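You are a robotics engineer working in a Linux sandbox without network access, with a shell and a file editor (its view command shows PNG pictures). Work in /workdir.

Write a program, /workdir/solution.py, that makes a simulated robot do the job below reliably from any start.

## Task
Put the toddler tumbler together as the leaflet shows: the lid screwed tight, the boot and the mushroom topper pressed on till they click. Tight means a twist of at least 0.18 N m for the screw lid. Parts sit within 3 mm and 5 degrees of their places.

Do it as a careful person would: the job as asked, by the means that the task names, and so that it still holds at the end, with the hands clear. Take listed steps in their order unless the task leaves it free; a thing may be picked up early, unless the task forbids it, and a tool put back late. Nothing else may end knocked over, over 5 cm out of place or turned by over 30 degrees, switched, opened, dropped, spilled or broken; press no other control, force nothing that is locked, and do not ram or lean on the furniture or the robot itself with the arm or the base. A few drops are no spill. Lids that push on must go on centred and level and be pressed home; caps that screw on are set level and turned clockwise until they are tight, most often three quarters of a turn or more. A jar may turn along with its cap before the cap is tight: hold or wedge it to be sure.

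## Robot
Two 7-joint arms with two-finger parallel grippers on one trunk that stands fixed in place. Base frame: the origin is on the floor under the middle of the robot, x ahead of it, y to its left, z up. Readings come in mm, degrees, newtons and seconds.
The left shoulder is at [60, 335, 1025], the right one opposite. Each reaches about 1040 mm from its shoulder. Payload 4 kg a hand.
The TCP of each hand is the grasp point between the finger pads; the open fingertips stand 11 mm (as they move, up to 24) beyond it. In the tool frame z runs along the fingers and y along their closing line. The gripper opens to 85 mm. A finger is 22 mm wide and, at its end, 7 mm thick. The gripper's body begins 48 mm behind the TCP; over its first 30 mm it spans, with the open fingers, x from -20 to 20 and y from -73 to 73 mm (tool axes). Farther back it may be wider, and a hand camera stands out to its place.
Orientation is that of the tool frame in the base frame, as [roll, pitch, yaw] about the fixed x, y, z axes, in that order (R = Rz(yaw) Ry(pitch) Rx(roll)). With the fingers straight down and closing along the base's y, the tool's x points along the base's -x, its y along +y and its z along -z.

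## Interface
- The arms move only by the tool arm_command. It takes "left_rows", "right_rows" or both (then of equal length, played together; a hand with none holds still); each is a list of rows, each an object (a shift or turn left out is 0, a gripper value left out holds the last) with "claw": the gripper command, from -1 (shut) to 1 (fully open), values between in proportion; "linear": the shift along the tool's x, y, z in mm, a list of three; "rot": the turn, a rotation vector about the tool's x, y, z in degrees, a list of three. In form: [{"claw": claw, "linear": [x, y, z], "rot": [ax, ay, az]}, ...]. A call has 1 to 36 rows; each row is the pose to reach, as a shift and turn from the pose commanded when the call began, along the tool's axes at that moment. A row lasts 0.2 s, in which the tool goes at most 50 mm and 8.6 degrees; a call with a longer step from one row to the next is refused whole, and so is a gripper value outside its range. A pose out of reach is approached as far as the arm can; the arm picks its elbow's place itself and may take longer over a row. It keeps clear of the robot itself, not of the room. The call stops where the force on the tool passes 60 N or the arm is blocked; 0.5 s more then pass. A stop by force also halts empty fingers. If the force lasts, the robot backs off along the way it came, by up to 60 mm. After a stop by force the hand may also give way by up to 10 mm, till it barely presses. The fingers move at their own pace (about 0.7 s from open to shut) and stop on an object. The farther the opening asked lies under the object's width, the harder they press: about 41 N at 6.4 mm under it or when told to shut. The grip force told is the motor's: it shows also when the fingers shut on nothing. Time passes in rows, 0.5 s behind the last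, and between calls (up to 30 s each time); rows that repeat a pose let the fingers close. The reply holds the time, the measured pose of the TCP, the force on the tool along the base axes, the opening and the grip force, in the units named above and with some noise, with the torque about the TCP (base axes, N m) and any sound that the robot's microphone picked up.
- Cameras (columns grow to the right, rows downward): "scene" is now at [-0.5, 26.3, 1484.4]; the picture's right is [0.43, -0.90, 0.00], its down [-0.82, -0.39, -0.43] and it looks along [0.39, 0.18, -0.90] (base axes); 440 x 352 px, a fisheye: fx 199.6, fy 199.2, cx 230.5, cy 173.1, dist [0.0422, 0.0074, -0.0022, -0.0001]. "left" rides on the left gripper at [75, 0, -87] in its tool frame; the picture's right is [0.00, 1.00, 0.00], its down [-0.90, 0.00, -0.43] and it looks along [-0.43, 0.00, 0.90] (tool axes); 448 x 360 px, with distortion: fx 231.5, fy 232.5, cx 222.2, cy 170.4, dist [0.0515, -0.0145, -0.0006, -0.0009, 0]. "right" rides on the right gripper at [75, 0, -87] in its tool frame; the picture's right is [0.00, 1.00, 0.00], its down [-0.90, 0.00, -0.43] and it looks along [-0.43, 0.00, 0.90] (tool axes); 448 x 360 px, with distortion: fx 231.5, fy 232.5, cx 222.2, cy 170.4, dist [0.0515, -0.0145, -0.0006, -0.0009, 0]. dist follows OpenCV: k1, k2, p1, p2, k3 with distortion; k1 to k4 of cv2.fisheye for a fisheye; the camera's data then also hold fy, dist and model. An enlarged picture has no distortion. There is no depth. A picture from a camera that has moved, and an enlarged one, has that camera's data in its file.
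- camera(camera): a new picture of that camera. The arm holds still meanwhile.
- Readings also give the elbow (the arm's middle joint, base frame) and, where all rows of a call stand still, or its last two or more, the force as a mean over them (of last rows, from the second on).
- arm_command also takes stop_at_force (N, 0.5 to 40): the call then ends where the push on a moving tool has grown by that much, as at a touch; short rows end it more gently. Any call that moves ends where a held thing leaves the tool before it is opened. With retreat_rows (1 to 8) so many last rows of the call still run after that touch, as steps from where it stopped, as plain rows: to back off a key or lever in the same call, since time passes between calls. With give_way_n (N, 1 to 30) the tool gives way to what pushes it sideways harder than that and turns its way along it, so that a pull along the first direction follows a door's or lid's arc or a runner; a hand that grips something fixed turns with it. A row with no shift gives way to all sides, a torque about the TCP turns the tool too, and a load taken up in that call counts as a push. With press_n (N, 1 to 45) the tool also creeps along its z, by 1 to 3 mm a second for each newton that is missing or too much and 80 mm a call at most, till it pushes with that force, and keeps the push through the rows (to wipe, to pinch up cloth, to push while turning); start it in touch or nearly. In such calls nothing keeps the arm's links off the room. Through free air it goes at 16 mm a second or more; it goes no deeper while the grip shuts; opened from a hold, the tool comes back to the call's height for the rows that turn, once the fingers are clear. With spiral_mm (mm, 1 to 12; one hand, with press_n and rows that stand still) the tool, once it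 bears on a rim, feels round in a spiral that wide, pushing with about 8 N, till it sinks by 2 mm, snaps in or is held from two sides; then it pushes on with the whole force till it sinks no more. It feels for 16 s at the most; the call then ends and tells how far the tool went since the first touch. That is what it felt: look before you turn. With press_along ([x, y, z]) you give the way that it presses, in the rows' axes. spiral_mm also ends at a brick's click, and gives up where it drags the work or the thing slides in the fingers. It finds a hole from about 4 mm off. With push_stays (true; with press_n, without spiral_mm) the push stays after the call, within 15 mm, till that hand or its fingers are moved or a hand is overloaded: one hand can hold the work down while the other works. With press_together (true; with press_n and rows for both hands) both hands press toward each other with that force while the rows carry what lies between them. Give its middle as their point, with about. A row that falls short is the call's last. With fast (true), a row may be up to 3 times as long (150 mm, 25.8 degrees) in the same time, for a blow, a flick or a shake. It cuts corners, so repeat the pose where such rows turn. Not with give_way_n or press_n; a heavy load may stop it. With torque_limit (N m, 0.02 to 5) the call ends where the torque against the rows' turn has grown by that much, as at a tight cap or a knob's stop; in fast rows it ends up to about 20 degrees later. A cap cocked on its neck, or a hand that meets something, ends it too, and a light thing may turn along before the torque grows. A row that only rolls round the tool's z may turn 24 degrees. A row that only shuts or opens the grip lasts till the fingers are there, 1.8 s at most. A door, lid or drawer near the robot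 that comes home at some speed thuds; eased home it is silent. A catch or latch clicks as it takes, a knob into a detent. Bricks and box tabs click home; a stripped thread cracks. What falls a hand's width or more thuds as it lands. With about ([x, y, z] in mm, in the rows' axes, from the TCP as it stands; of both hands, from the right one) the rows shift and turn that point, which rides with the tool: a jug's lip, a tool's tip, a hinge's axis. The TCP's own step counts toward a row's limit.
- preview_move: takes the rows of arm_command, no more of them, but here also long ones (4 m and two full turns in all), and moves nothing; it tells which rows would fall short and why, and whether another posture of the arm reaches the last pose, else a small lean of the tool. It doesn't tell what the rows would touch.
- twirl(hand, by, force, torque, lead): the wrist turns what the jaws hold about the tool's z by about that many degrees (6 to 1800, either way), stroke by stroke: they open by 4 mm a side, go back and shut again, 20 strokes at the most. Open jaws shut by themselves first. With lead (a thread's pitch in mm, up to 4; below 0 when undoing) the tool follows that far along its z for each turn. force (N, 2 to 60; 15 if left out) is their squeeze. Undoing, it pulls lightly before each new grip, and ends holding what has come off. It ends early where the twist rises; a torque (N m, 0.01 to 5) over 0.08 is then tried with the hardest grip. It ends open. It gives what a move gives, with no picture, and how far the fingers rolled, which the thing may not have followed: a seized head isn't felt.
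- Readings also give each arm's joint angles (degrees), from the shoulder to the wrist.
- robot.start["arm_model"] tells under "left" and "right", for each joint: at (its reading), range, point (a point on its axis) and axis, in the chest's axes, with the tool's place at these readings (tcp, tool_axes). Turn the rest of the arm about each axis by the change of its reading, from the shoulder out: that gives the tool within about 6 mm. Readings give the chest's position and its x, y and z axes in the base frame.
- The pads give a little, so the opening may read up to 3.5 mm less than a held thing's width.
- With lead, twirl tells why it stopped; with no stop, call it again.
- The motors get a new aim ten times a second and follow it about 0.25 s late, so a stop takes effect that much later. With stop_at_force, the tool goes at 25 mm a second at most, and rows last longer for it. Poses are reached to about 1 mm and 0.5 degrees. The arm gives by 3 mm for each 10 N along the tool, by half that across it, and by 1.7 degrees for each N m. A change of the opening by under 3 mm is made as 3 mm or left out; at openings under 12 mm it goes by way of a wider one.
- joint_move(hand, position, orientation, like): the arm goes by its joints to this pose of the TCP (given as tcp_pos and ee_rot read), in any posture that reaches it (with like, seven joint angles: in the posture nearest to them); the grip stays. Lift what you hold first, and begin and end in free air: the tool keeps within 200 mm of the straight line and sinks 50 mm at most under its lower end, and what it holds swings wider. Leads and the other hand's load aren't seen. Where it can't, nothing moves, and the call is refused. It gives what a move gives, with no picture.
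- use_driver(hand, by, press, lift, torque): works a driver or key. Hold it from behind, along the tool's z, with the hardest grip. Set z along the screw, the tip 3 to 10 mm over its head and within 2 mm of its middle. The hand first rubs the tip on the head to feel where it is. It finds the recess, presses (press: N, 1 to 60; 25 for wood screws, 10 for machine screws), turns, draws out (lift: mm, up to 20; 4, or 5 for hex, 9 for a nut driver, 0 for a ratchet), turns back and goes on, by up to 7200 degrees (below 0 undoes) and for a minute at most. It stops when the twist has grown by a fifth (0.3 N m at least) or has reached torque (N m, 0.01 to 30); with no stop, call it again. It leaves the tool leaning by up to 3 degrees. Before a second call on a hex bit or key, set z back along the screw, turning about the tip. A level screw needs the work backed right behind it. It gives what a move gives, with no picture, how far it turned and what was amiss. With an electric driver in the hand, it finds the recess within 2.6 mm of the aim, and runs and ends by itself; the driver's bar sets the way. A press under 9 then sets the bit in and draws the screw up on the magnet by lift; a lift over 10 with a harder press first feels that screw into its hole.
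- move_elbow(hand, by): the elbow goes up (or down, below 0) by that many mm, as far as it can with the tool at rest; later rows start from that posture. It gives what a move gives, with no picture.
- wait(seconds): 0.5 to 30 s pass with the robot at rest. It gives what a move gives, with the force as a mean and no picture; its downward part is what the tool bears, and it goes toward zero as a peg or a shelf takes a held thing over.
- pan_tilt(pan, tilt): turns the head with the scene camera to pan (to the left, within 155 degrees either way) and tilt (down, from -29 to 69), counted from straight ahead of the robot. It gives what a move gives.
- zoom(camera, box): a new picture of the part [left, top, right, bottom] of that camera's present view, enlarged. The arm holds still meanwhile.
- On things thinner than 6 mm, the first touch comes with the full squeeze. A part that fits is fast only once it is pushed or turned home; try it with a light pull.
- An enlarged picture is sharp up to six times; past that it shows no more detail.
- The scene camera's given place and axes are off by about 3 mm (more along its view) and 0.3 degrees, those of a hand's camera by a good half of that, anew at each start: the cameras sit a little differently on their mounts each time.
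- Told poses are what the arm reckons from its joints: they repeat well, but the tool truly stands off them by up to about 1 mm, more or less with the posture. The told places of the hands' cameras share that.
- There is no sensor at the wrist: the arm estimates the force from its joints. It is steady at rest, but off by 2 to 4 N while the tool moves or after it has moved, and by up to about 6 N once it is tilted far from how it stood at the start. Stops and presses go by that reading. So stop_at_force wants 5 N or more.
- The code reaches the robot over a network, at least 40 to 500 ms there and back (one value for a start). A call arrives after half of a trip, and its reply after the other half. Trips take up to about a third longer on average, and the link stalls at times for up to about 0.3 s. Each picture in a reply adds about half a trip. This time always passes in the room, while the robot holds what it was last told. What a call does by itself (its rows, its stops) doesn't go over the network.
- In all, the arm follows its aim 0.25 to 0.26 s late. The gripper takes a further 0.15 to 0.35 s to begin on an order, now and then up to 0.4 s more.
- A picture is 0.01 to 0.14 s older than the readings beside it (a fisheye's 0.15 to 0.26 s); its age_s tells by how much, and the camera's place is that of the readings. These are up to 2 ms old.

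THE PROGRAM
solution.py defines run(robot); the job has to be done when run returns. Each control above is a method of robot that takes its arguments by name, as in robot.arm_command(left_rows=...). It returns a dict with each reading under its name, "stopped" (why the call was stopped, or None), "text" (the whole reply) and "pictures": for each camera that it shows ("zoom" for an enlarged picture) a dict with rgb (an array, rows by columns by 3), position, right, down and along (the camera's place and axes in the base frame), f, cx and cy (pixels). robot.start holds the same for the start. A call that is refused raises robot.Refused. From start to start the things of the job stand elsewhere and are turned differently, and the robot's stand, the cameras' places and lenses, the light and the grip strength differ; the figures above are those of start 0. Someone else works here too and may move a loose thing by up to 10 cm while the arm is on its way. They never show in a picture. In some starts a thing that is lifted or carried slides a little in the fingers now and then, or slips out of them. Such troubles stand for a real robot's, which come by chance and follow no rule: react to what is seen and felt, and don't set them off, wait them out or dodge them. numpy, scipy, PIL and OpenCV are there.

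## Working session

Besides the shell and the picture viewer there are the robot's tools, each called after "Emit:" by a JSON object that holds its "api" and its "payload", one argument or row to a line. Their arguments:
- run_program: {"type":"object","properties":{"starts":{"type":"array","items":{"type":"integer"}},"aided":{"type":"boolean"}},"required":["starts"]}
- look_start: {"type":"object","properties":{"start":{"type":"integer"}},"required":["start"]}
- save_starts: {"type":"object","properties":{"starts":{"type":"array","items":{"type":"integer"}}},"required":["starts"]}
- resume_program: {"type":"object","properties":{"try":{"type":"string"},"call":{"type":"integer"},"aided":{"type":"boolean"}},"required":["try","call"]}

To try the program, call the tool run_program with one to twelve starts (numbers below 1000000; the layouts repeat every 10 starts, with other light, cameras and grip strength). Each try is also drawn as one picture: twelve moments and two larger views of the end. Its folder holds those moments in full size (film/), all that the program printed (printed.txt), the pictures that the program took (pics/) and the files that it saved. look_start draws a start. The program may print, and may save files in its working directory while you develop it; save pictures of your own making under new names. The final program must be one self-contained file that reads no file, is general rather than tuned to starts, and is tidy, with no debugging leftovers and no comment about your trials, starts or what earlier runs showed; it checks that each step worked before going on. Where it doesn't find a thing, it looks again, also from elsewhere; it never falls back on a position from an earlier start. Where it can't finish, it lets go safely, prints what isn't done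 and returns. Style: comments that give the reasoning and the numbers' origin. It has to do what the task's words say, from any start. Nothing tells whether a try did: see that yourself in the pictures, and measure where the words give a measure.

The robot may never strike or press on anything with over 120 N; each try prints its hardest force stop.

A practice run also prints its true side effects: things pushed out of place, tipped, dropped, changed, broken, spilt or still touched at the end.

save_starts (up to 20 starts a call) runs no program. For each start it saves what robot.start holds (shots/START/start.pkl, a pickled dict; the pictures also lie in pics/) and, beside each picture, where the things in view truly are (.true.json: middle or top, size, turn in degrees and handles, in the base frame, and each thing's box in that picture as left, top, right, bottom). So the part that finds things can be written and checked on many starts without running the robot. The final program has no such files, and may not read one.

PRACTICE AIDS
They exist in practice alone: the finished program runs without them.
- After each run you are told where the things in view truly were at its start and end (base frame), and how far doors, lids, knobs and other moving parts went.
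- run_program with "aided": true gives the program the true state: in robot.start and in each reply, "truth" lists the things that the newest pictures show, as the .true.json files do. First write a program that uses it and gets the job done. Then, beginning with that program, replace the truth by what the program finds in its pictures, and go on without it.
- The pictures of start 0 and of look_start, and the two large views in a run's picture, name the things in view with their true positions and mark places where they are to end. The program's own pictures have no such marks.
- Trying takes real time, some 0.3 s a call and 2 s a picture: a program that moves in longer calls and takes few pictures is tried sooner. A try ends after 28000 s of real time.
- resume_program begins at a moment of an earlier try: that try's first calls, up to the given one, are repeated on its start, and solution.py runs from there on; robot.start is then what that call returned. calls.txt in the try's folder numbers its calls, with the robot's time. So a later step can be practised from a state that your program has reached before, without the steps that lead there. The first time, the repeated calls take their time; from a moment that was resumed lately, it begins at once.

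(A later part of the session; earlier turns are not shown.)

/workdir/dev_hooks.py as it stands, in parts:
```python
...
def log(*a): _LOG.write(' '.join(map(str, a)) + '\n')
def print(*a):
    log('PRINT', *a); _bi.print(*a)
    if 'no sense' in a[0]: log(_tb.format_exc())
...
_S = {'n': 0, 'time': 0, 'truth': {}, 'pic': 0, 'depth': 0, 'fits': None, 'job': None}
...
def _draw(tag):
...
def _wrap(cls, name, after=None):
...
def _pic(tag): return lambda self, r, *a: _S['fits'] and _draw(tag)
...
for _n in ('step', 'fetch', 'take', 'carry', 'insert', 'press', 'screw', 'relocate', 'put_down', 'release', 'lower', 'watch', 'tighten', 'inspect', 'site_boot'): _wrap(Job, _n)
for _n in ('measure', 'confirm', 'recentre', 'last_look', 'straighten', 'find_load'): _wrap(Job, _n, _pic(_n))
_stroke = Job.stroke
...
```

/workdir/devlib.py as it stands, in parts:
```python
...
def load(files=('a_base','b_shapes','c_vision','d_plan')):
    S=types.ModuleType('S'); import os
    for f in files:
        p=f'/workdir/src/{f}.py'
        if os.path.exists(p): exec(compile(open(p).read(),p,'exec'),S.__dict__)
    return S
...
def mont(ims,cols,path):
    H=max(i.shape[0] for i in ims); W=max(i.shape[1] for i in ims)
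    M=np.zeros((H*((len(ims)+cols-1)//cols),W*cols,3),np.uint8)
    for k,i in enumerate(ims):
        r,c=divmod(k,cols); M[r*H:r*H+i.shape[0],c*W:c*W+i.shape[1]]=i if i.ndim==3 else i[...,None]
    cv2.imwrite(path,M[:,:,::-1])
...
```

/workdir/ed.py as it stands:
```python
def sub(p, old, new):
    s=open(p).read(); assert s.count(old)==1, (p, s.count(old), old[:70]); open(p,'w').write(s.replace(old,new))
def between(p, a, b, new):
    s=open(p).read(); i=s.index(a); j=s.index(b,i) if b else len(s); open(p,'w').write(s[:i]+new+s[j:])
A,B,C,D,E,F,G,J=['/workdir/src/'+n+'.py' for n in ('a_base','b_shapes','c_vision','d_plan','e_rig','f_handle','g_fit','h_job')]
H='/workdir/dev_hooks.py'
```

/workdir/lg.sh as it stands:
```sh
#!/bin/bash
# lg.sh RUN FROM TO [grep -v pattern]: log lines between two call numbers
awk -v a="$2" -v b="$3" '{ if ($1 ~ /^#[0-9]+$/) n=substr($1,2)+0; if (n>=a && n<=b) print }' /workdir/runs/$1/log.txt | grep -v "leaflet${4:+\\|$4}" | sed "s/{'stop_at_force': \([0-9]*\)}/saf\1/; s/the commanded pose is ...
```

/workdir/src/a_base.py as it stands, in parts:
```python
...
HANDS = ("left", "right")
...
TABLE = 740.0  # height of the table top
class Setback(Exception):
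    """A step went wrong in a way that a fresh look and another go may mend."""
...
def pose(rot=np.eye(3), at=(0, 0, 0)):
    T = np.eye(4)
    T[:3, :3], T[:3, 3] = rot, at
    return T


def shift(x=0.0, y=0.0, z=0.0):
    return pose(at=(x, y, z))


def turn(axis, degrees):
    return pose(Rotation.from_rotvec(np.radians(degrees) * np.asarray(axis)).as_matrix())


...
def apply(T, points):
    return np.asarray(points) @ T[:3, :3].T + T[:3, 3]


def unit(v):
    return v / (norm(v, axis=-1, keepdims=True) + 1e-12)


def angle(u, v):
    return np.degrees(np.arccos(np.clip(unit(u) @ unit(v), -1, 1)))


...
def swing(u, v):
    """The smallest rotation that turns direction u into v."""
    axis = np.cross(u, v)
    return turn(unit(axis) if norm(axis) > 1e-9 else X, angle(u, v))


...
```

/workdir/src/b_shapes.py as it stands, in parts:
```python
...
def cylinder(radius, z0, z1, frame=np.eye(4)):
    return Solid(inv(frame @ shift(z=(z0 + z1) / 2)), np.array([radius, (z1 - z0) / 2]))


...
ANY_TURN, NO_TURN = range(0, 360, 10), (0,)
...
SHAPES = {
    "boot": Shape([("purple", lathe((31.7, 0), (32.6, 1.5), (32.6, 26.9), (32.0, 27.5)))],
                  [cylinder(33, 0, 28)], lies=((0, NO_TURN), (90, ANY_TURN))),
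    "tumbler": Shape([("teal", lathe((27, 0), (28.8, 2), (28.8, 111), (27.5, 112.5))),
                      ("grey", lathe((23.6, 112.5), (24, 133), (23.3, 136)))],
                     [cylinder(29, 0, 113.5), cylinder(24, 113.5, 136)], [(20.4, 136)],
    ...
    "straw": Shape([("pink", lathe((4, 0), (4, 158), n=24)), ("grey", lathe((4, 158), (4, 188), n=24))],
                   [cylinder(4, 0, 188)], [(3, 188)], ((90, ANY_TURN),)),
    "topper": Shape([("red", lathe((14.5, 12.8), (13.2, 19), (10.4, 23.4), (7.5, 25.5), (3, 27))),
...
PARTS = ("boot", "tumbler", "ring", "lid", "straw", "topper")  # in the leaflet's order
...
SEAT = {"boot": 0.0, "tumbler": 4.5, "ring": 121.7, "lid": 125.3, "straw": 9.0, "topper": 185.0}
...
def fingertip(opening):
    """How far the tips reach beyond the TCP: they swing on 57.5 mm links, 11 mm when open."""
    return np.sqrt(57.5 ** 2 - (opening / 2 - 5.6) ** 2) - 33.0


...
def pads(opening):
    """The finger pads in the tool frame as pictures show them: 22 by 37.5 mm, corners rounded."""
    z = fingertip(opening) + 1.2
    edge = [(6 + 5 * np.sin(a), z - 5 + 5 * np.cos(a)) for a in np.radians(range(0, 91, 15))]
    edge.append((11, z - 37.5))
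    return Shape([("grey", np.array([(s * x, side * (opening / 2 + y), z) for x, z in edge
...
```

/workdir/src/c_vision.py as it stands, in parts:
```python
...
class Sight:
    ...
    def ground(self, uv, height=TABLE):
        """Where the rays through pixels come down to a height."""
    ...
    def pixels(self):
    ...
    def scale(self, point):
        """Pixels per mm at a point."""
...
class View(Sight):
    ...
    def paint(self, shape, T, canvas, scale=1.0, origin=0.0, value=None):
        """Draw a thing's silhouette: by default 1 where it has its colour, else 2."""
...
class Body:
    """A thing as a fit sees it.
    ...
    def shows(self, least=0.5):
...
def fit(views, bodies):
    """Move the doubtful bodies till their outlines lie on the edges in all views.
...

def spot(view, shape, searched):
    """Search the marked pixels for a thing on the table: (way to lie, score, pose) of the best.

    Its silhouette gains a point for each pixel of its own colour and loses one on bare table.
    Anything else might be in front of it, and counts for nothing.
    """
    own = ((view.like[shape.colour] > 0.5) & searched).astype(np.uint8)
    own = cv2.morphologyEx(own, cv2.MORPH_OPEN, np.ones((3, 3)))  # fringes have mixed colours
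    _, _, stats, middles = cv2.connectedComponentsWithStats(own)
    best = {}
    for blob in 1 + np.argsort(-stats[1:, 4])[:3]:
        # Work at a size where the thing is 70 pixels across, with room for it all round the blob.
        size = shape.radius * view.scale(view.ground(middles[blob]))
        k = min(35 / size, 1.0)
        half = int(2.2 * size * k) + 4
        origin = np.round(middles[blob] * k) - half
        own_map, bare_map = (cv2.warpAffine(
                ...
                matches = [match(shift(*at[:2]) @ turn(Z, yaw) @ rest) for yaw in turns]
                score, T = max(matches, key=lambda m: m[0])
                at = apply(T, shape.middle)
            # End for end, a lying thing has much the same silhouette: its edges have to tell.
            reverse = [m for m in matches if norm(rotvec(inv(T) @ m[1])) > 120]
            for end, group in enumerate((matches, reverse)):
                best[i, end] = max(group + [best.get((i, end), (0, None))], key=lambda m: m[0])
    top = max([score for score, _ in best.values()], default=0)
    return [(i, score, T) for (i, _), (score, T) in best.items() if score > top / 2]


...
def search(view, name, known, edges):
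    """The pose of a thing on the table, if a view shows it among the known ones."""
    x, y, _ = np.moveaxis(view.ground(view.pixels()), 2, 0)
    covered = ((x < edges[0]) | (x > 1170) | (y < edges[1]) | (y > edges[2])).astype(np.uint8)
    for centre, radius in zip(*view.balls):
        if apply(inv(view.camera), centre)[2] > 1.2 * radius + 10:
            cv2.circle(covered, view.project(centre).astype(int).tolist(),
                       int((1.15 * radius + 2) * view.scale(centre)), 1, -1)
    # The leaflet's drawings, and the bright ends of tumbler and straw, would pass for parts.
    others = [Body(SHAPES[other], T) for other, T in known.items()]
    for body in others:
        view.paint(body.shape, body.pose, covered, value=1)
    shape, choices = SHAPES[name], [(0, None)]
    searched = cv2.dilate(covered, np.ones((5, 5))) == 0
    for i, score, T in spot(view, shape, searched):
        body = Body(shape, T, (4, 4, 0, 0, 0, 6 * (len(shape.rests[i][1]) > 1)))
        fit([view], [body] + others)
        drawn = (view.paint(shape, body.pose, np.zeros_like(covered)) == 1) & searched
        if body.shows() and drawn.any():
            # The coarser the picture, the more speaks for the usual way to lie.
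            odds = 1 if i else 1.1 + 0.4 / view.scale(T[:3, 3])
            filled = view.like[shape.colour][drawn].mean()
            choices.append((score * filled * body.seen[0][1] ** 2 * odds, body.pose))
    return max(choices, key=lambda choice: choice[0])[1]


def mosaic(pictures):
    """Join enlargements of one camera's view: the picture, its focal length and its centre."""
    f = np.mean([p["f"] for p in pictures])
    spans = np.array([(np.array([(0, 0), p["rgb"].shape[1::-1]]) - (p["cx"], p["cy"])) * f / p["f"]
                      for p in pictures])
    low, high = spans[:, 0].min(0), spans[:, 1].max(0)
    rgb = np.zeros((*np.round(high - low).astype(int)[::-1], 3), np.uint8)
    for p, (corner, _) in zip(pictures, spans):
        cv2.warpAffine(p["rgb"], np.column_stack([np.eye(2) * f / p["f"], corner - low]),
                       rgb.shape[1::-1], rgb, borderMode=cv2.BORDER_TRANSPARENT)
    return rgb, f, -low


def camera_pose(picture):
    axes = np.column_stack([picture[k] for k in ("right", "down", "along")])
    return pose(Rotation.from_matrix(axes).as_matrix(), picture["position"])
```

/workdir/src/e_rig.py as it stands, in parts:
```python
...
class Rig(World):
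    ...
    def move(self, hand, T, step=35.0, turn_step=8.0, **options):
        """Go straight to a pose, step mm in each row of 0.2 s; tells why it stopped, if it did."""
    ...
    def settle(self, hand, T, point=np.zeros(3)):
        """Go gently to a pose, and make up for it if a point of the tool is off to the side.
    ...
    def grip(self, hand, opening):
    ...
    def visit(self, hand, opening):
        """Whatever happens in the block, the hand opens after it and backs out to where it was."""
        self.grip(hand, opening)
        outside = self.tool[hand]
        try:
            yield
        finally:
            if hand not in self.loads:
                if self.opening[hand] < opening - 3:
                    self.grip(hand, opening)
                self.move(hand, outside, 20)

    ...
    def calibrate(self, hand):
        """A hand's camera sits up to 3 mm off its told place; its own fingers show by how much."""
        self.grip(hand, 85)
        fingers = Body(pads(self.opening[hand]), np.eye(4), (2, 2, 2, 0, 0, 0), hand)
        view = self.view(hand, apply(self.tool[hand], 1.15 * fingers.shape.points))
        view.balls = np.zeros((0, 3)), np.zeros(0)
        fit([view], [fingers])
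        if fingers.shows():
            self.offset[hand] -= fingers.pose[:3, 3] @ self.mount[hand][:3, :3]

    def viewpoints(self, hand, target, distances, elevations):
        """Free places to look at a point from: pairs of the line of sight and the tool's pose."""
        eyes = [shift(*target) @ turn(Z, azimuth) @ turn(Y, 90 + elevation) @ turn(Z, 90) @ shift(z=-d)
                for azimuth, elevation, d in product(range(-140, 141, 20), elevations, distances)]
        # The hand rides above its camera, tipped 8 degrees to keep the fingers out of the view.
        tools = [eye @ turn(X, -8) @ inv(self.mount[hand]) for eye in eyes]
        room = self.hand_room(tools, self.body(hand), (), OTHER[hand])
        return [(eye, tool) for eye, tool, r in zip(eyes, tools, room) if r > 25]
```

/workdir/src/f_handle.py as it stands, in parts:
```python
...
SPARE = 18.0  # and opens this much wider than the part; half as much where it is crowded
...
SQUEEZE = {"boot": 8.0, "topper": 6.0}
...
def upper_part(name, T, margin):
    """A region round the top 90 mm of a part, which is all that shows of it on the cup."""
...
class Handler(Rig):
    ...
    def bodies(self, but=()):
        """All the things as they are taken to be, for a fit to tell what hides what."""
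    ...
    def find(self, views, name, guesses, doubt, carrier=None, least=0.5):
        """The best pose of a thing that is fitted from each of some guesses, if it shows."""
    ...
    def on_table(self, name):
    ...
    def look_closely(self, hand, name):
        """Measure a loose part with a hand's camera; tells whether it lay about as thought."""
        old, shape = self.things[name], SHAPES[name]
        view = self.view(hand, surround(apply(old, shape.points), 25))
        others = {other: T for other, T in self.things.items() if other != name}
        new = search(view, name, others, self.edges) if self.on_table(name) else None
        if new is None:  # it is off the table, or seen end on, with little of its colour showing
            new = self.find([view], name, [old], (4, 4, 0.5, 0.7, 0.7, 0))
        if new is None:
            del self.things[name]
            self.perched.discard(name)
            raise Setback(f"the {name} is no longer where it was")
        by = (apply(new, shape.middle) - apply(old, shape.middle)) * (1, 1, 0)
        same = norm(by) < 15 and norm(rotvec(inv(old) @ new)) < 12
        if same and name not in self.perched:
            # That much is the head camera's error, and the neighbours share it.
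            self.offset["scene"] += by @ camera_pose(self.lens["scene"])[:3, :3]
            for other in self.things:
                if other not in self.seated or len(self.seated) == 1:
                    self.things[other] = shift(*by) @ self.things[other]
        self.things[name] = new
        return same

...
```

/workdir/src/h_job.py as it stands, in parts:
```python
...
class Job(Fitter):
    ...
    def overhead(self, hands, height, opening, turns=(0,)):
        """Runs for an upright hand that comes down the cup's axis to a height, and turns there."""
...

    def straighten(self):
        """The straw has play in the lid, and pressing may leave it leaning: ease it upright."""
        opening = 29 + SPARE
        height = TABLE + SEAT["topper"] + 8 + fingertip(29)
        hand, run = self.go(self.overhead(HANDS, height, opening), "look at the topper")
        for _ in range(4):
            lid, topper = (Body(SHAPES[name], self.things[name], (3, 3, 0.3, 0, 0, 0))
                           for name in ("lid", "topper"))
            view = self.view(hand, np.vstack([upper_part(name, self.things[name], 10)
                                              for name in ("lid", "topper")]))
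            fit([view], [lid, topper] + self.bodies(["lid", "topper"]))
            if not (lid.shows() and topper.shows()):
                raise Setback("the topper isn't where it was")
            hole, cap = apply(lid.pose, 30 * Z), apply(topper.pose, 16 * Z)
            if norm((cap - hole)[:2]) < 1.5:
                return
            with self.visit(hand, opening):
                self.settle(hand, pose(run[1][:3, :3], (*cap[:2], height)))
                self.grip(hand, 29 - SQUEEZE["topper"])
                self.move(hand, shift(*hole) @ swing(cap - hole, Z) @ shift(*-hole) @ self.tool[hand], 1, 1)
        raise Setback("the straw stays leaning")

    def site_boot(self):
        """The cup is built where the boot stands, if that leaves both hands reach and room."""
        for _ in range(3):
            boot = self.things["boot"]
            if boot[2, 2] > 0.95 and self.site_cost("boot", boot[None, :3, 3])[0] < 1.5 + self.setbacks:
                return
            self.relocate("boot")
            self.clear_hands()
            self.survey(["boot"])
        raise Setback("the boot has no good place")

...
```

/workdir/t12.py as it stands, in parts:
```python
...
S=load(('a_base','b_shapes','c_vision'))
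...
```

```bash
cd /workdir && python3 - <<'E'
from ed import *
between(E,'''        fingers = Body(pads(self.opening''','''    def viewpoints''','''        shape, axes = pads(self.opening[hand]), self.mount[hand][:3, :3]
        view = self.view(hand, apply(self.tool[hand], 1.15 * shape.points))
        view.balls = np.zeros((0, 3)), np.zeros(0)
        # The pads have many parallel edges, and only from about the right distance does a fit
        # settle on the right ones.
        tries = [Body(shape, shift(*depth * axes[:, 2]), carrier=hand) for depth in range(-8, 9, 2)]
        for fingers, doubt in product(tries, (2, 0.5)):
            fingers.doubt = (doubt, doubt, doubt, 0, 0, 0)
            fit([view], [fingers])
        fingers = max(tries, key=lambda fingers: fingers.seen[0][1])
        if fingers.shows():
            self.offset[hand] -= fingers.pose[:3, 3] @ axes

''')
sub(E,'''        """Whatever happens in the block, the hand opens after it and backs out to where it was."""''','''        """Whatever happens in the block, the hand opens after it and backs straight out again."""''')
sub(E,'''                self.move(hand, outside, 20)''','''                depth = (inv(self.tool[hand]) @ outside)[2, 3]
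                self.move(hand, self.tool[hand] @ shift(z=depth), 20)''')
between(J,'''    def straighten(self):''','''    def site_boot''','''    def lean(self, hand, above):
        """Where the lid's hole and the topper's cap are, as a hand above sees from two sides."""
        names = "lid", "topper"
        region = np.vstack([upper_part(name, self.things[name], 10) for name in names])
        views = []
        for by in (90, 0):
            self.move(hand, above @ turn(Z, by), 10, 22)
            views.append(self.view(hand, region, doubt=0.5))
        lid, topper = (Body(SHAPES[name], self.things[name], (3, 3, 2, tilt, tilt, 0))
                       for name, tilt in zip(names, (0, 2)))
        fit(views, [lid, topper] + self.bodies(names))
        if not (lid.shows() and topper.shows()):
            raise Setback("the topper isn't where it was")
        return apply(lid.pose, 30 * Z), apply(topper.pose, 16 * Z)

    def straighten(self):
        """The straw has play in the lid, and pressing may leave it leaning: ease it upright."""
        opening = 29 + SPARE
        height = TABLE + SEAT["topper"] + 8 + fingertip(29)
        hand, run = self.go(self.overhead(HANDS, height, opening, (0, 90)), "look at the topper")
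        for go in range(4):
            hole, cap = self.lean(hand, run[0])
            if angle(cap - hole, Z) < 1.2 + 0.3 * go:  # its foot is then within 3 mm of the axis
                return
            with self.visit(hand, opening):
                self.settle(hand, pose(run[1][:3, :3], (*cap[:2], height)))
                self.grip(hand, 29 - SQUEEZE["topper"])
                # The straw's foot is lifted off the floor meanwhile, or it would drag the cup.
                upright = shift(*hole) @ swing(cap - hole, Z) @ shift(*-hole) @ self.tool[hand]
                for T in (shift(z=5) @ self.tool[hand], shift(z=5) @ upright, shift(z=1) @ upright):
                    self.move(hand, T, 2, 2)
        raise Setback("the straw stays leaning")

''')
sub(H,"""for _n in ('measure', 'confirm', 'recentre', 'last_look', 'straighten', 'find_load'): _wrap(Job, _n, _pic(_n))""","""for _n in ('measure', 'confirm', 'recentre', 'last_look', 'find_load'): _wrap(Job, _n, _pic(_n))
def _after_lean(self, r, *a):
    _S['fits'] and _draw('lean')
    if r: log('    LEAN', round(angle(r[1] - r[0], Z), 1), (r[1] - r[0])[:2], 'true', *[np.subtract(_S['truth'][n]['centre'], _S['truth']['lid']['centre'])[:2] for n in ('topper', 'straw') if n in _S['truth']], _S['truth'].get('topper', {}).get('tilt'))
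_wrap(Job, 'lean', _after_lean); _wrap(Job, 'straighten')""")
E
W=200 ./lg.sh 030_start31 211 330 '^ *#\|survey t\|>lower\|>release\|cpu' | cut -c1-170 | awk '!/^leaflet/' | head -70
```

```text
PRINT Setback: the straw slipped out of the fingers.
>step straw t=396.7 #212
>fetch straw 190.5547235875174 t=396.7 #215
>plan straw 190.5547235875174 t=396.7 #215
NO PLAN
>watch t=396.7 #215
>look_closely left straw t=403.8 #216
v24 straw mid [810.86 82.68 744. ] tilt 90.0 moved [0. 0. 0.] rot [ 0. -0. 0.] seen [[0,0]] TRUE [824.0,85.0,744.0] tilt 90 yaw -68.0
>plan straw 190.5547235875174 t=403.8 #217
NO PLAN
>relocate straw t=403.8 #217
>fetch straw 40 t=403.8 #217
>plan straw 40 t=403.8 #217
NO PLAN
>watch t=403.8 #217
>look_closely left straw t=409.7 #219
v25 straw mid [811.72 80.28 744. ] tilt 89.9 moved [0. 0. 0.] rot [-0. 0. -0.] seen [[0,0]] TRUE [824.0,85.0,744.0] tilt 90 yaw -68.0
>fetch topper 40 t=409.7 #220
>plan topper 40 t=409.7 #220
plan left tool z [ 0.32 -0.12 -0.94] in part: z [ 0.32 -0.12 -0.94] x [-0.88 0.32 -0.34] at [-5.08 1.85 28.85] lift 45.0 open 47.0 q [ 17. 39. -24. 101. -137. -29. -49.]
>look_closely left topper t=420.5 #223
v26 topper mid [576.22 36.48 753.5 ] tilt 0.0 moved [0. 0. 0.] rot [ 0. 0. -0.] seen [[0,0]] TRUE [577.0,36.0,753.0] tilt 0 yaw -118.0
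>take topper t=420.5 #224
>last_look left topper t=424.9 #226
v27 topper mid [576.61 36.75 753.35] tilt 0.1 moved [ 0.39 0.27 -0.15] rot [-0.07 -0. 0. ] seen [[108.6,0.84]] TRUE [577.0,36.0,753.0] tilt 0 yaw -118.0
>put_down left t=431.5 #230
>carry left 40 t=431.5 #230
!! DROP topper [578.0,19.0,782.0]
!! moved topper [579.0,18.0,795.0] -> [578.0,18.0,753.0] 0
PRINT Setback: the topper slipped out of the fingers.
>step straw t=444.0 #235
>fetch straw 190.5547235875174 t=444.0 #238
>plan straw 190.5547235875174 t=444.0 #238
NO PLAN
>watch t=444.0 #238
>look_closely left straw t=453.3 #240
v28 straw mid [790.69 71.87 744. ] tilt 90.0 moved [0. 0. 0.] rot [-0. 0. -0.] seen [[0,0]] TRUE [824.0,85.0,744.0] tilt 90 yaw -68.0
>plan straw 190.5547235875174 t=453.3 #241
plan left tool z [-0. -0. -1.] in part: z [ 0. -1. -0.] x [-0. 0. -1.] at [ -0. 21.98 170. ] lift 45.0 open 26.0 q [ 23. 75. 0. 13. -0. 93. -45.]
>look_closely left straw t=466.1 #245
v29 straw mid [825.47 86.27 744. ] tilt 90.0 moved [0. 0. 0.] rot [ 0. -0. 0.] seen [[0,0]] TRUE [824.0,85.0,744.0] tilt 90 yaw -68.0
>plan straw 190.5547235875174 t=466.1 #246
NO PLAN
>relocate straw t=466.1 #246
>fetch straw 40 t=466.1 #246
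>plan straw 40 t=466.1 #246
NO PLAN
>watch t=466.1 #246
>look_closely left straw t=473.2 #248
v30 straw mid [812.04 83.65 744. ] tilt 90.0 moved [0. 0. 0.] rot [ 0. 0. -0.] seen [[0,0]] TRUE [824.0,85.0,744.0] tilt 90 yaw -68.0
>fetch topper 40 t=473.2 #249
>plan topper 40 t=473.2 #249
plan left tool z [ 0.32 -0.12 -0.94] in part: z [ 0.32 -0.12 -0.94] x [-0.88 0.32 -0.34] at [-5.08 1.85 28.85] lift 45.0 open 47.0 q [ 20. 39. -24. 101. -136. -30. -52.]
>look_closely left topper t=484.2 #252
v31 topper mid [577.4 19.01 753.5 ] tilt 0.0 moved [0. 0. 0.] rot [0. 0. 0.] seen [[0,0]] TRUE [578.0,18.0,753.0] tilt 0 yaw -131.0
>take topper t=484.2 #253
>last_look left topper t=489.0 #255
v32 topper mid [577.77 18.89 753.43] tilt 0.2 moved [ 0.37 -0.12 -0.07] rot [ 0.09 0.17 -0.01] seen [[108.77,0.86]] TRUE [578.0,18.0,753.0] tilt 0 yaw -131.0
>put_down left t=495.7 #259
>carry left 40 t=495.7 #259
PRINT Setback: the straw had to be laid down afresh.
>step straw t=514.8 #266
>fetch straw 190.5547235875174 t=514.8 #269
>plan straw 190.5547235875174 t=514.8 #269
NO PLAN
>watch t=514.8 #269
>look_closely left straw t=525.4 #272
v33 straw mid [759.27 58.51 744. ] tilt 90.0 moved [0. 0. 0.] rot [ 0. -0. 0.] seen [[0,0]] TRUE [824.0,85.0,744.0] tilt 90 yaw -68.0
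>plan straw 190.5547235875174 t=525.4 #273
plan left tool z [-0. -0. -1.] in part: z [-0. -1. -0.] x [-0. 0. -1.] at [ 0. 21.98 170. ] lift 45.0 open 26.0 q [ 25. 66. 0. 32. -0. 82. -47.]
```

```bash
cd /workdir && python3 - <<'E'
from devlib import *
fs=[glob.glob(f'runs/030_start31/v{n:03d}_*.jpg')[0] for n in (24,28,33)]+[glob.glob(f'runs/030_start32/v{n:03d}_*.jpg')[0] for n in (26,28,30)]
mont([cv2.imread(f)[:,:,::-1] for f in fs],3,'m.png')
E
W=200 ./lg.sh 030_start32 235 330 '^ *#\|survey t\|>lower\|>release\|cpu\|>plan\|>step\|>fetch' | cut -c1-170 | head -30
```

```text
PRINT Setback: the straw slipped out of the fingers.
plan right tool z [-0. -0. -1.] in part: z [ 0. -1. -0.] x [-0. 0. -1.] at [ -0. 21.98 170. ] lift 45.0 open 26.0 q [-12. 42. -47. 103. 38. 52. 3.]
>look_closely right straw t=472.1 #242
v25 straw mid [ 550.56 -106.79 744. ] tilt 90.0 moved [0. 0. 0.] rot [ 0. -0. -0.] seen [[0,0]] TRUE [541.0,-118.0,744.0] tilt 90 yaw -35.0
NO PLAN
>relocate straw t=472.1 #243
NO PLAN
>watch t=472.1 #243
>look_closely right straw t=477.4 #244
v26 straw mid [ 551.85 -107.63 743.96] tilt 89.6 moved [ 1.29 -0.84 -0.04] rot [ 0.31 -0.23 0. ] seen [[328.25,0.23]] TRUE [541.0,-118.0,744.0] tilt 90 yaw -35.0
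PRINT Setback: the straw is no longer where it was.
plan right tool z [-0. -0. -1.] in part: z [ 0. -1. -0.] x [ 0. 0. -1.] at [ -0. 21.98 170. ] lift 45.0 open 26.0 q [ 1. 36. -25. 102. 20. 46. 18.]
>look_closely right straw t=488.4 #251
v27 straw mid [ 552.07 -104.92 744. ] tilt 90.0 moved [0. 0. 0.] rot [0. 0. 0.] seen [[0,0]] TRUE [541.0,-118.0,744.0] tilt 90 yaw -35.0
NO PLAN
>relocate straw t=488.4 #252
NO PLAN
>watch t=488.4 #252
>look_closely right straw t=495.6 #254
v28 straw mid [ 552.55 -105.55 743.98] tilt 89.9 moved [ 0.48 -0.63 -0.02] rot [ 0.1 -0.07 0. ] seen [[302.74,0.42]] TRUE [541.0,-118.0,744.0] tilt 90 yaw -35.0
PRINT Setback: the straw is no longer where it was.
plan right tool z [-0. -0. -1.] in part: z [ 0. -1. -0.] x [ 0. 0. -1.] at [ -0. 21.98 170. ] lift 45.0 open 26.0 q [ 35. 34. 26. 105. -20. 45. 56.]
>look_closely right straw t=514.3 #263
v29 straw mid [ 526.5 -140.21 744. ] tilt 90.0 moved [0. 0. 0.] rot [ 0. -0. 0.] seen [[0,0]] TRUE [541.0,-118.0,744.0] tilt 90 yaw -35.0
>take straw t=514.3 #264
>last_look right straw t=518.2 #266
v30 straw mid [ 527.43 -139.41 743.71] tilt 90.5 moved [ 0.93 0.8 -0.29] rot [ 0.4 -0.28 0.08] seen [[162.68,0.21]] TRUE [541.0,-118.0,744.0] tilt 90 yaw -35.0
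PRINT Setback: the straw was moved at the last moment.
plan right tool z [-0. -0. -1.] in part: z [ 0. -1. -0.] x [ 0. 0. -1.] at [ -0. 21.98 170. ] lift 45.0 open 26.0 q [ 35. 35. 26. 104. -20. 46. 55.]
>look_closely right straw t=530.3 #274
```

View /workdir/m.png

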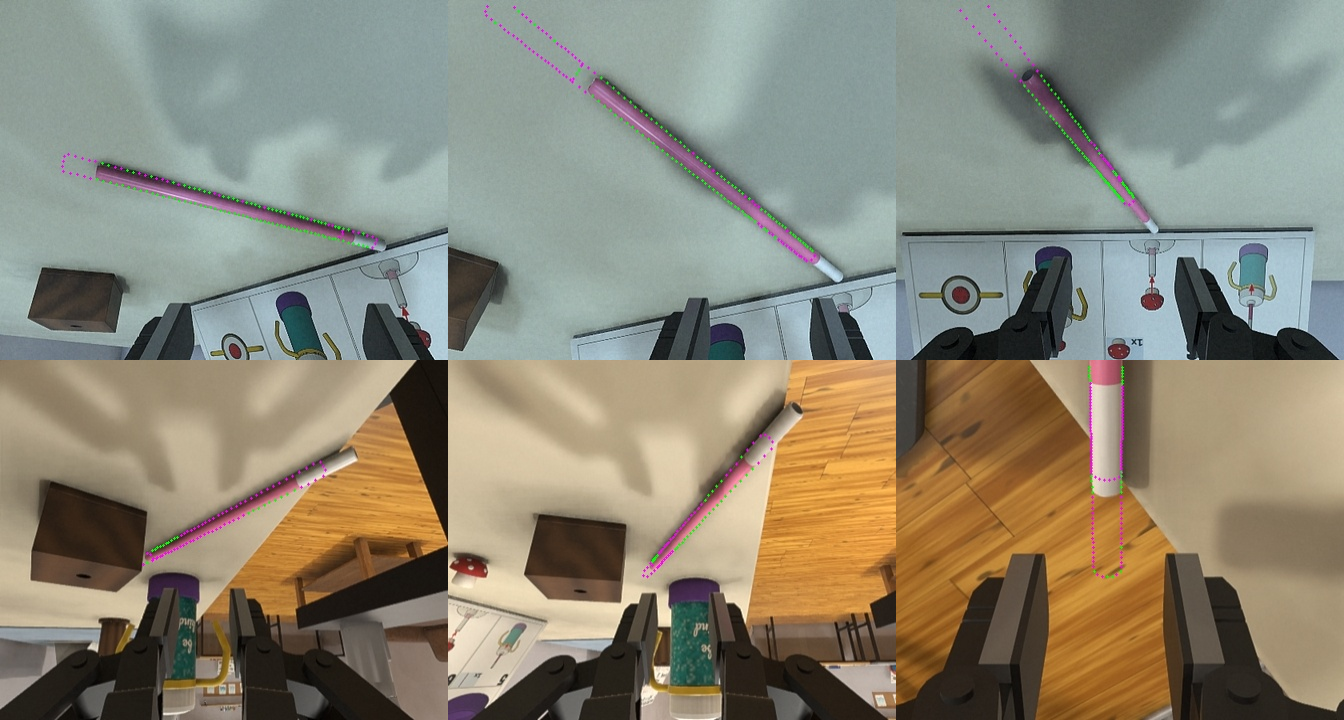

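```bash
cd /workdir && cat > t16.py <<'E'
from t12 import *
ims=[]
def chroma(v):
    soft=cv2.GaussianBlur(v.rgb.astype(np.float32),(0,0),1.0)+4
    ch=np.log(soft[...,::2]/soft[...,1:2])-S.TABLE_COLOUR
    bare=(S.norm(ch,axis=2)<.25)&(soft[...,1]>60); m=np.median(ch[bare],0) if bare.mean()>.05 else 0
    return ch-m,soft,m
for p in [glob.glob(f'runs/030_start31/v{n:03d}_*.pkl')[0] for n in (24,33)]+[glob.glob(f'runs/030_start32/v{n:03d}_*.pkl')[0] for n in (26,30)]+[f for f in sorted(glob.glob('runs/029_*/v*_look.pkl')) if 'last' not in f and views(f)[1][0][0]=='straw']:
    v,b,t=views(p); v=v[0]; ch,soft,m=chroma(v)
    hue=np.degrees(np.arctan2(ch[...,1],ch[...,0])); dep=S.norm(ch,axis=2)
    near=v.paint(S.SHAPES['straw'],b[0][1],np.zeros(hue.shape,np.uint8))==1
    k=near&(dep>.2)&(hue>-10)&(hue<70)
    print(p[-24:],np.round(m,2),'hue',np.percentile(hue[k],(5,25,50,75,95)).round(),'depth',np.percentile(dep[k],(5,50,95)).round(2),'like',v.like['pink'][k].mean().round(2))
    if len(ims)<4: ims.append((v.like['pink']*255).astype(np.uint8))
mont(ims,4,'m.png')
E
python3 t16.py
```

```text
30_start31/v024_look.pkl [-0.18  0.14] hue [28. 32. 35. 37. 38.] depth [0.3  0.58 0.66] like 0.96
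30_start31/v033_look.pkl [-0.17  0.14] hue [33. 34. 35. 36. 37.] depth [0.33 0.64 0.69] like 0.97
30_start32/v026_look.pkl [ 0.02 -0.  ] hue [21. 28. 33. 35. 36.] depth [0.26 0.57 0.65] like 0.93
art32/v030_last_look.pkl [ 0.04 -0.05] hue [30. 35. 37. 38. 42.] depth [0.3  0.62 0.69] like 0.95
29_start20/v023_look.pkl [-0.    0.02] hue [14. 23. 25. 26. 27.] depth [0.25 0.6  0.69] like 0.88
29_start21/v023_look.pkl [-0.01 -0.03] hue [20. 29. 32. 33. 34.] depth [0.26 0.61 0.7 ] like 0.92
29_start22/v020_look.pkl [ 0.05 -0.03] hue [12. 24. 28. 29. 31.] depth [0.28 0.64 0.76] like 0.89
29_start23/v020_look.pkl [-0.02  0.02] hue [14. 20. 21. 22. 23.] depth [0.28 0.58 0.69] like 0.84
29_start24/v022_look.pkl [-0.01  0.01] hue [19. 26. 28. 29. 30.] depth [0.26 0.61 0.74] like 0.9
29_start25/v021_look.pkl [-0.02  0.04] hue [15. 22. 24. 25. 26.] depth [0.27 0.59 0.68] like 0.87
29_start26/v020_look.pkl [ 0.03 -0.05] hue [21. 28. 30. 32. 34.] depth [0.26 0.62 0.71] like 0.91
29_start27/v020_look.pkl [-0.02  0.01] hue [12. 21. 23. 25. 28.] depth [0.28 0.62 0.72] like 0.86
29_start28/v022_look.pkl [0.01 0.01] hue [19. 25. 27. 28. 30.] depth [0.26 0.61 0.71] like 0.9
29_start29/v027_look.pkl [ 0.02 -0.02] hue [18. 25. 28. 29. 30.] depth [0.31 0.6  0.71] like 0.92
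```

```bash
cd /workdir && python3 - <<'E'
from devlib import *
a=sorted(glob.glob('runs/030_start37/v*_look.jpg'))[-1]; b=sorted(glob.glob('runs/030_start33/v*_look.jpg'))
fs=[a]+[f for f in b if pickle.load(open(f[:-3]+'pkl','rb'))[1][0][0]=='ring'][1:3]; print(fs)
mont([cv2.imread(f)[:,:,::-1] for f in fs],3,'m.png')
E
W=200 ./lg.sh 030_start37 26 90 '^ *#\|survey t\|>lower\|>release\|cpu\|>plan\|>step\|>watch\|>look' | cut -c1-150 | head -24;  W=200 ./lg.sh 030_start33 165 180 'survey t\|>lower\|>release\|cpu\|>plan\|>step\|>watch\|>look' | cut -c1-150 | head -24
```

```text
['runs/030_start37/v018_look.jpg', 'runs/030_start33/v008_last_look.jpg', 'runs/030_start33/v009_look.jpg']
!! DROP tumbler [727.0,48.0,828.0]
!! moved tumbler [669.0,11.0,834.0] -> [699.0,-39.0,769.0] 90
PRINT Setback: the tumbler slipped out of the fingers.
>site_boot t=40.0 #31
>fetch tumbler 64.99999997681596 t=40.0 #31
NO PLAN
v3 tumbler mid [698.32 -38.88 768.9 ] tilt 89.7 moved [0. 0. 0.] rot [0. 0. 0.] seen [[0,0]] TRUE [699.0,-39.0,769.0] tilt 90 yaw -45.0
>relocate tumbler t=51.0 #34
>fetch tumbler 40 t=51.0 #34
NO PLAN
v4 tumbler mid [698.18 -38.86 768.89] tilt 89.7 moved [0. 0. 0.] rot [-0. 0. -0.] seen [[0,0]] TRUE [699.0,-39.0,769.0] tilt 90 yaw -45.0
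>fetch topper 40 t=52.6 #36
plan left tool z [ 0.17 -0.3 -0.94] in part: z [ 0.17 -0.3 -0.94] x [-0.47 0.81 -0.34] at [-2.7 4.68 28.85] lift 45.0 open 47.0 q [ 5. 47. -0. 78. -23
v5 topper mid [688.31 158.03 753.5 ] tilt 0.0 moved [0. 0. 0.] rot [ 0. 0. -0.] seen [[0,0]] TRUE [690.0,159.0,753.0] tilt 0 yaw -47.0
>take topper t=85.3 #45
>last_look left topper t=88.9 #47
v6 topper mid [688.34 157.47 753.43] tilt 0.1 moved [ 0.03 -0.55 -0.07] rot [ 0.08 -0.07 0. ] seen [[109.06,0.9]] TRUE [690.0,159.0,753.0] tilt 0 yaw 
>put_down left t=94.5 #51
>carry left 40 t=94.5 #51
PRINT Setback: the tumbler had to be laid down afresh.
>site_boot t=108.7 #59
>fetch tumbler 64.99999997794339 t=108.7 #59
NO PLAN
v7 tumbler mid [698.53 -39.2 769.02] tilt 89.5 moved [0. 0. 0.] rot [0. 0. 0.] seen [[0,0]] TRUE [699.0,-39.0,769.0] tilt 90 yaw -45.0
#165 326.8 joint l dev1 p[671.1,200.8,819.7] F[-0.7,-2.0,2.0] T0.03/-0.07 op75.6/0.1 
v24 lid mid [683.97 145.99 756.8 ] tilt 0.0 moved [0. 0. 0.] rot [0. 0. 0.] seen [[0,0]] TRUE [685.0,147.0,757.0] tilt 0 yaw -107.0
>take lid t=326.8 #166
#167 328.5 arm_c l claw75 p[670.9,200.5,819.4] F[-0.7,-2.0,2.2] T0.04/-0.07 op75.6/0.0 
#168 330.7 arm_c l x8 saf9 p[679.2,176.2,788.6] F[1.5,-1.3,1.1] T-0.09/-0.07 op75.6/0.0 
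>last_look left lid t=330.7 #168
v25 lid mid [684.04 145.77 756.93] tilt 0.2 moved [ 0.08 -0.22 0.13] rot [-0.21 0.02 0.01] seen [[342.11,0.92]] TRUE [685.0,147.0,757.0] tilt 0 yaw -1
#170 333.4 arm_c l x9 saf9 p[682.0,154.4,761.6] F[0.9,-1.7,1.3] T-0.01/-0.07 op75.6/0.1 
#171 335.3 arm_c l claw0 p[682.5,154.8,762.6] F[-0.1,-1.5,3.4] T0.13/-0.08 op56.8/48.6 
#172 336.8 arm_c l x4 p[682.8,155.1,806.8] F[0.3,-1.5,0.6] T-0.11/-0.08 op56.8/48.5 
>put_down left t=336.8 #172
>carry left 40 t=336.8 #172
!! slid lid [ 6.45 -0.03 4.49] tilt 1 at [571.0,215.0,828.0]
#173 339.1 joint l dev1 p[570.2,220.3,841.3] F[-0.6,-1.8,1.0] T0.06/-0.07 op56.8/48.3 
!! slid lid [30.03 4.14 15.66] tilt 1 at [578.0,227.0,758.0]
#174 340.9 joint l dev1 p[576.7,218.4,802.7] F[0.6,-1.2,-0.4] T-0.03/-0.07 op54.7/1.8 
#175 341.4 arm_c l x22 saf7 p[576.8,218.8,801.9] F[1.3,-1.4,0.5] T-0.1/-0.07 op27.6/1.4 STOP1 the held thing left the tool; one
PRINT Setback: the lid slipped out of the fingers.
#176 344.6 joint l dev2 p[496.9,399.7,891.6] F[1.2,0.1,0.5] T-0.06/-0.09 op0.0/34.8 
#177 348.1 joint l dev1 p[329.8,480.0,1079.7] F[1.0,0.0,0.0] T-0.01/-0.02 op0.0/34.4 
>fetch ring 60.66421401745231 t=348.1 #180
NO PLAN
```

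View /workdir/m.png

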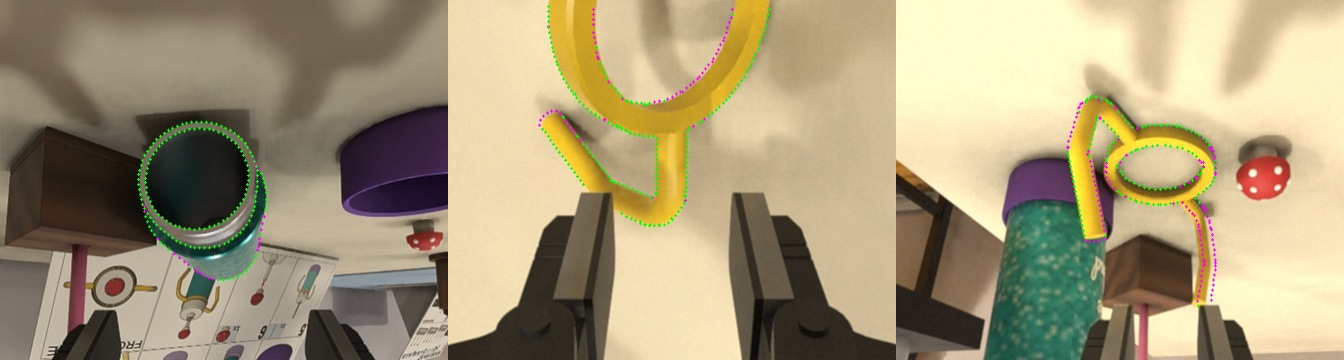

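```bash
cd /workdir && python3 - <<'E'
from ed import *
sub(C,'''    """Search the marked pixels for a thing on the table: (way to lie, score, pose) of the best.

    Its silhouette gains a point for each pixel of its own colour and loses one on bare table.
    Anything else might be in front of it, and counts for nothing.
    """
    own = ((view.like[shape.colour] > 0.5) & searched).astype(np.uint8)
    own = cv2.morphologyEx(own, cv2.MORPH_OPEN, np.ones((3, 3)))  # fringes have mixed colours
''','''    """Search the marked pixels for a thing on the table: pairs of score and rough Body.

    Its silhouette gains a point for each pixel of its own colour and loses one on bare table.
    Anything else might be in front of it, and counts for nothing.
    """
    own = coloured(view, shape, searched)
''')
sub(C,'''def spot(view, shape, searched):''','''def coloured(view, shape, searched):
    own = ((view.like[shape.colour] > 0.5) & searched).astype(np.uint8)
    return cv2.morphologyEx(own, cv2.MORPH_OPEN, np.ones((3, 3)))  # fringes have mixed colours


def spot(view, shape, searched):''')
sub(C,'''    return [(i, score, T) for (i, _), (score, T) in best.items() if score > top / 2]
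''','''    # The coarser the picture, the more speaks for the usual way to lie.
    return [(score * (1 if i else 1.1 + 0.4 / view.scale(T[:3, 3])),
             Body(shape, T, (4, 4, 0, 0, 0, 6 * (len(shape.rests[i][1]) > 1))))
            for (i, _), (score, T) in best.items() if score > top / 2]


def spot_straw(view, shape, searched):
    """The same for a fallen straw, by the line that its 158 mm of pink draw in the picture."""
    uv = view.pixels()[coloured(view, shape, searched) > 0].astype(np.float32)
    width = 8 * view.scale(view.ground(np.median(uv, axis=0))) if len(uv) else 1
    if len(uv) < 3 * width ** 2:
        return
    way, middle = cv2.fitLine(uv, cv2.DIST_L1, 0, 0.01, 0.01).reshape(2, 2)
    uv = uv[np.abs((uv - middle) @ (way[1], -way[0])) < 1.5 * width]
    way, middle = cv2.fitLine(uv, cv2.DIST_L2, 0, 0.01, 0.01).reshape(2, 2)
    ends = middle + np.percentile((uv - middle) @ way, (0.2, 99.8))[:, None] * way
    rise = np.sin(np.radians(np.arange(-70, 71)))[:, None]  # level at index 70
    for foot, top in (ends, ends[::-1]):
        height = TABLE + 4 + 188 * np.maximum(-rise, 0)
        feet, tops = view.ground(foot, height), view.ground(top, height + 158 * rise)
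        poses = [shift(*at) @ swing(Z, unit(axis)) for at, axis in zip(feet, tops - feet)]
        excess = norm(tops - feet, axis=1) - 158
        # It lies flat, perhaps with one end hidden, or leans so that its length comes out right.
        for slide in (0, excess[70]):
            yield 1.2, Body(shape, poses[70] @ shift(z=slide), (2, 2, 0, 0, 0, 2))
        for i in np.flatnonzero(np.diff(np.sign(excess))):
            yield 1.0, Body(shape, poses[i], (2, 2, 2, 2, 2, 2))
''')
between(C,'''    for i, score, T in spot(view, shape, searched):''','''def mosaic''','''    guesses = list((spot_straw if name == "straw" else spot)(view, shape, searched))
    for propped in (False, True):
        for score, body in guesses:
            if propped:  # no way to lie flat suits well, so it may have come to rest on something
                score, body.doubt = 0.8 * score, (5, 5, 8, 12, 12, 8)
            for _ in range(4 if propped else 1):
                fit([view], [body] + others)
            drawn = (view.paint(shape, body.pose, np.zeros_like(covered)) == 1) & searched
            sunk = apply(body.pose, shape.points)[:, 2].min() < TABLE - 4
            if body.shows() and drawn.any() and not sunk:
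                filled, share = view.like[shape.colour][drawn].mean(), body.seen[0][1]
                choices.append((score * filled * share ** 2, share, body.pose))
        _, share, T = max(choices, key=lambda choice: choice[0])
        if share > 0.7 or name not in PARTS:
            break
    return T


''')
sub(C,"shape, choices = SHAPES[name], [(0, None)]","shape, choices = SHAPES[name], [(0, 0, None)]")
sub(B,'''[cylinder(4, 0, 188)], [(3, 188)], ((90, ANY_TURN),)),''','''[cylinder(4, 0, 188)], [(3, 188)]),''')
between(F,'''        new = search(view, name, others, self.edges) if self.on_table''','''        if new is None:
            del''','''        # The search misses what is off the table, or seen end on with little of its colour.
        as_before = self.find([view], name, [old], (4, 4, 0.5, 0.7, 0.7, 0))
        anew = search(view, name, others, self.edges) if as_before is None or self.on_table(name) else None
        new = as_before if anew is None else anew
''')
E
grep -n "def ground" -A4 src/c_vision.py; python3 t12.py 'runs/030_start3[12]/v0[2345]*_look.pkl' -v | grep straw | grep -v last | cut -c1-100; python3 t12.py 'runs/029_start2*/v*[0-9]_look.pkl' 'runs/030_start3[0357]/v*[0-9]_look.pkl' | cut -c1-100
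```

```text
42:    def ground(self, uv, height=TABLE):
43-        """Where the rays through pixels come down to a height."""
44-        rays, eye = self.rays(uv), self.camera[:3, 3]
45-        return eye + rays * (height - eye[2]) / np.minimum(rays[..., 2:], -0.01)
46-
30_start31/v022_look.pkl straw [ 25.4  -3.9 -11.7] tilt 152 0 head -9 0.1
30_start31/v024_look.pkl straw [-0.6  2.8 -0. ] tilt 90 90 head 22 0.3
30_start31/v025_look.pkl straw [ 0.6  0.6 -0. ] tilt 90 90 head 22 0.2
30_start31/v028_look.pkl straw [-0.   0.7 -0. ] tilt 90 90 head 22 0.3
30_start31/v029_look.pkl straw [ 1.4  1.2 -0. ] tilt 90 90 head 22 0.2
30_start31/v030_look.pkl straw [-0.9  3.2 -0. ] tilt 90 90 head 22 0.4
30_start31/v033_look.pkl straw [2.3 0.8 0. ] tilt 90 90 head 22 0.4
30_start31/v034_look.pkl straw [1.3 0.9 0. ] tilt 90 90 head 22 0.1
30_start31/v035_look.pkl straw [-0.7  0.8 -0. ] tilt 90 90 head 23 0.1
30_start31/v038_look.pkl straw [-0.3  2.3 -0. ] tilt 90 90 head 22 0.2
30_start31/v039_look.pkl straw [-0.6  1.9 -0. ] tilt 90 90 head 22 0.1
30_start31/v042_look.pkl straw [ 0.6 -1.8 -0. ] tilt 90 90 head 22 1.3
30_start31/v043_look.pkl straw NONE 90
30_start31/v044_look.pkl straw [ 0.1  0.7 -0. ] tilt 90 90 head 22 0.3
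30_start31/v045_look.pkl straw [ 1.4  1.2 -0. ] tilt 90 90 head 22 0.2
30_start31/v046_look.pkl straw [ 0.5  0.8 -0. ] tilt 90 90 head 22 0.3
30_start31/v049_look.pkl straw [ 1.4 -1.7 -0. ] tilt 90 90 head 22 1.5
30_start31/v050_look.pkl straw [-112.  -111.    54.2] tilt 55 90 head -109 1.1
30_start32/v023_look.pkl straw [ 17.4  36.  -31.7] tilt 48 0 head -115 0.5
30_start32/v025_look.pkl straw [ 0.8 -1.  -0. ] tilt 90 90 head -125 0.1
30_start32/v026_look.pkl straw NONE 90
30_start32/v027_look.pkl straw [ 1.1 -0.9 -0. ] tilt 90 90 head -125 0.1
30_start32/v028_look.pkl straw [ 1.2 -2.1 -0. ] tilt 90 90 head -125 1.0
30_start32/v029_look.pkl straw [ 0.9 -0.6 -0. ] tilt 90 90 head -125 0.1
30_start32/v031_look.pkl straw [ 1.  -0.6 -0. ] tilt 90 90 head -125 0.1
29_start20/v023_look.pkl straw [ 13.2 -35.4  -8.7] tilt 22 0 head 110 0.1
29_start21/v023_look.pkl straw [35.8 -4.6 -9.3] tilt 23 0 head 173 0.1
29_start22/v020_look.pkl straw [33.8  3.2 -9.1] tilt 22 0 head -172 0.1
29_start23/v020_look.pkl straw [ 7.3 27.7 -8.5] tilt 21 0 head -104 1.1
29_start24/v022_look.pkl straw [ 25.3   3.6 -11.1] tilt 25 0 head -171 0.1
29_start25/v021_look.pkl straw [19.9 19.6 -9.1] tilt 22 0 head -135 0.5
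29_start26/v020_look.pkl straw [ 19.1 -29.5  -8.9] tilt 22 0 head 121 0.1
29_start27/v020_look.pkl straw [ 18.4  17.2 -16.3] tilt 32 0 head -134 0.1
29_start28/v022_look.pkl straw [32.6  2.4 -6.9] tilt 19 0 head -177 0.1
29_start29/v003_look.pkl tumbler [ 3.9  3.  -0.2] tilt 90 90 head 10 0.2
29_start29/v015_look.pkl lid [-0.3 -4.8 -0.2] tilt 0 0 head -108 0.3
29_start29/v027_look.pkl straw [ 20.1   0.  -12.2] tilt 153 0 head 6 0.1
30_start30/v003_look.pkl tumbler [-6.   1.6 -0.2] tilt 90 90 head 132 0.4
30_start30/v010_look.pkl ring [-4.9 -2.3 -0.3] tilt 67 67 head -110 0.6
30_start30/v023_look.pkl straw [  7.3 -26.1  -9.8] tilt 24 0 head 111 0.7
30_start30/v030_look.pkl topper [-4.9  0.2  0.5] tilt 180 180 head 129 0.5
30_start30/v031_look.pkl topper [ 4.4 -2.1  0.5] tilt 180 180 head 43 0.5
30_start33/v009_look.pkl ring NONE 180
30_start33/v018_look.pkl ring NONE 180
30_start33/v019_look.pkl ring NONE 180
30_start33/v023_look.pkl ring NONE 180
30_start33/v026_look.pkl ring NONE 180
30_start33/v027_look.pkl ring NONE 180
30_start33/v030_look.pkl ring NONE 180
30_start33/v031_look.pkl ring NONE 180
30_start33/v034_look.pkl ring NONE 180
30_start33/v035_look.pkl ring NONE 180
30_start35/v023_look.pkl straw [ 32.   31.7 -96. ] tilt 90 0 head 43 0.6
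30_start37/v003_look.pkl tumbler NONE 90
30_start37/v004_look.pkl tumbler NONE 90
30_start37/v007_look.pkl tumbler NONE 90
30_start37/v008_look.pkl tumbler NONE 90
30_start37/v009_look.pkl tumbler NONE 90
30_start37/v010_look.pkl tumbler NONE 90
30_start37/v011_look.pkl tumbler NONE 90
30_start37/v012_look.pkl tumbler NONE 90
30_start37/v013_look.pkl tumbler NONE 90
30_start37/v014_look.pkl tumbler NONE 90
30_start37/v015_look.pkl tumbler NONE 90
30_start37/v016_look.pkl tumbler NONE 90
30_start37/v017_look.pkl tumbler NONE 90
30_start37/v018_look.pkl tumbler NONE 90
```

```bash
cd /workdir && python3 - <<'E'
from devlib import *
fs=[glob.glob(f'runs/030_start31/v{n:03d}_*.pkl')[0] for n in (43,50)]+[glob.glob(f'runs/030_start32/v{n:03d}_*.pkl')[0] for n in (26,)]
mont([pickle.load(open(f,'rb'))[0][0][0] for f in fs],3,'m.png')
E
```

```text
(no output)
```

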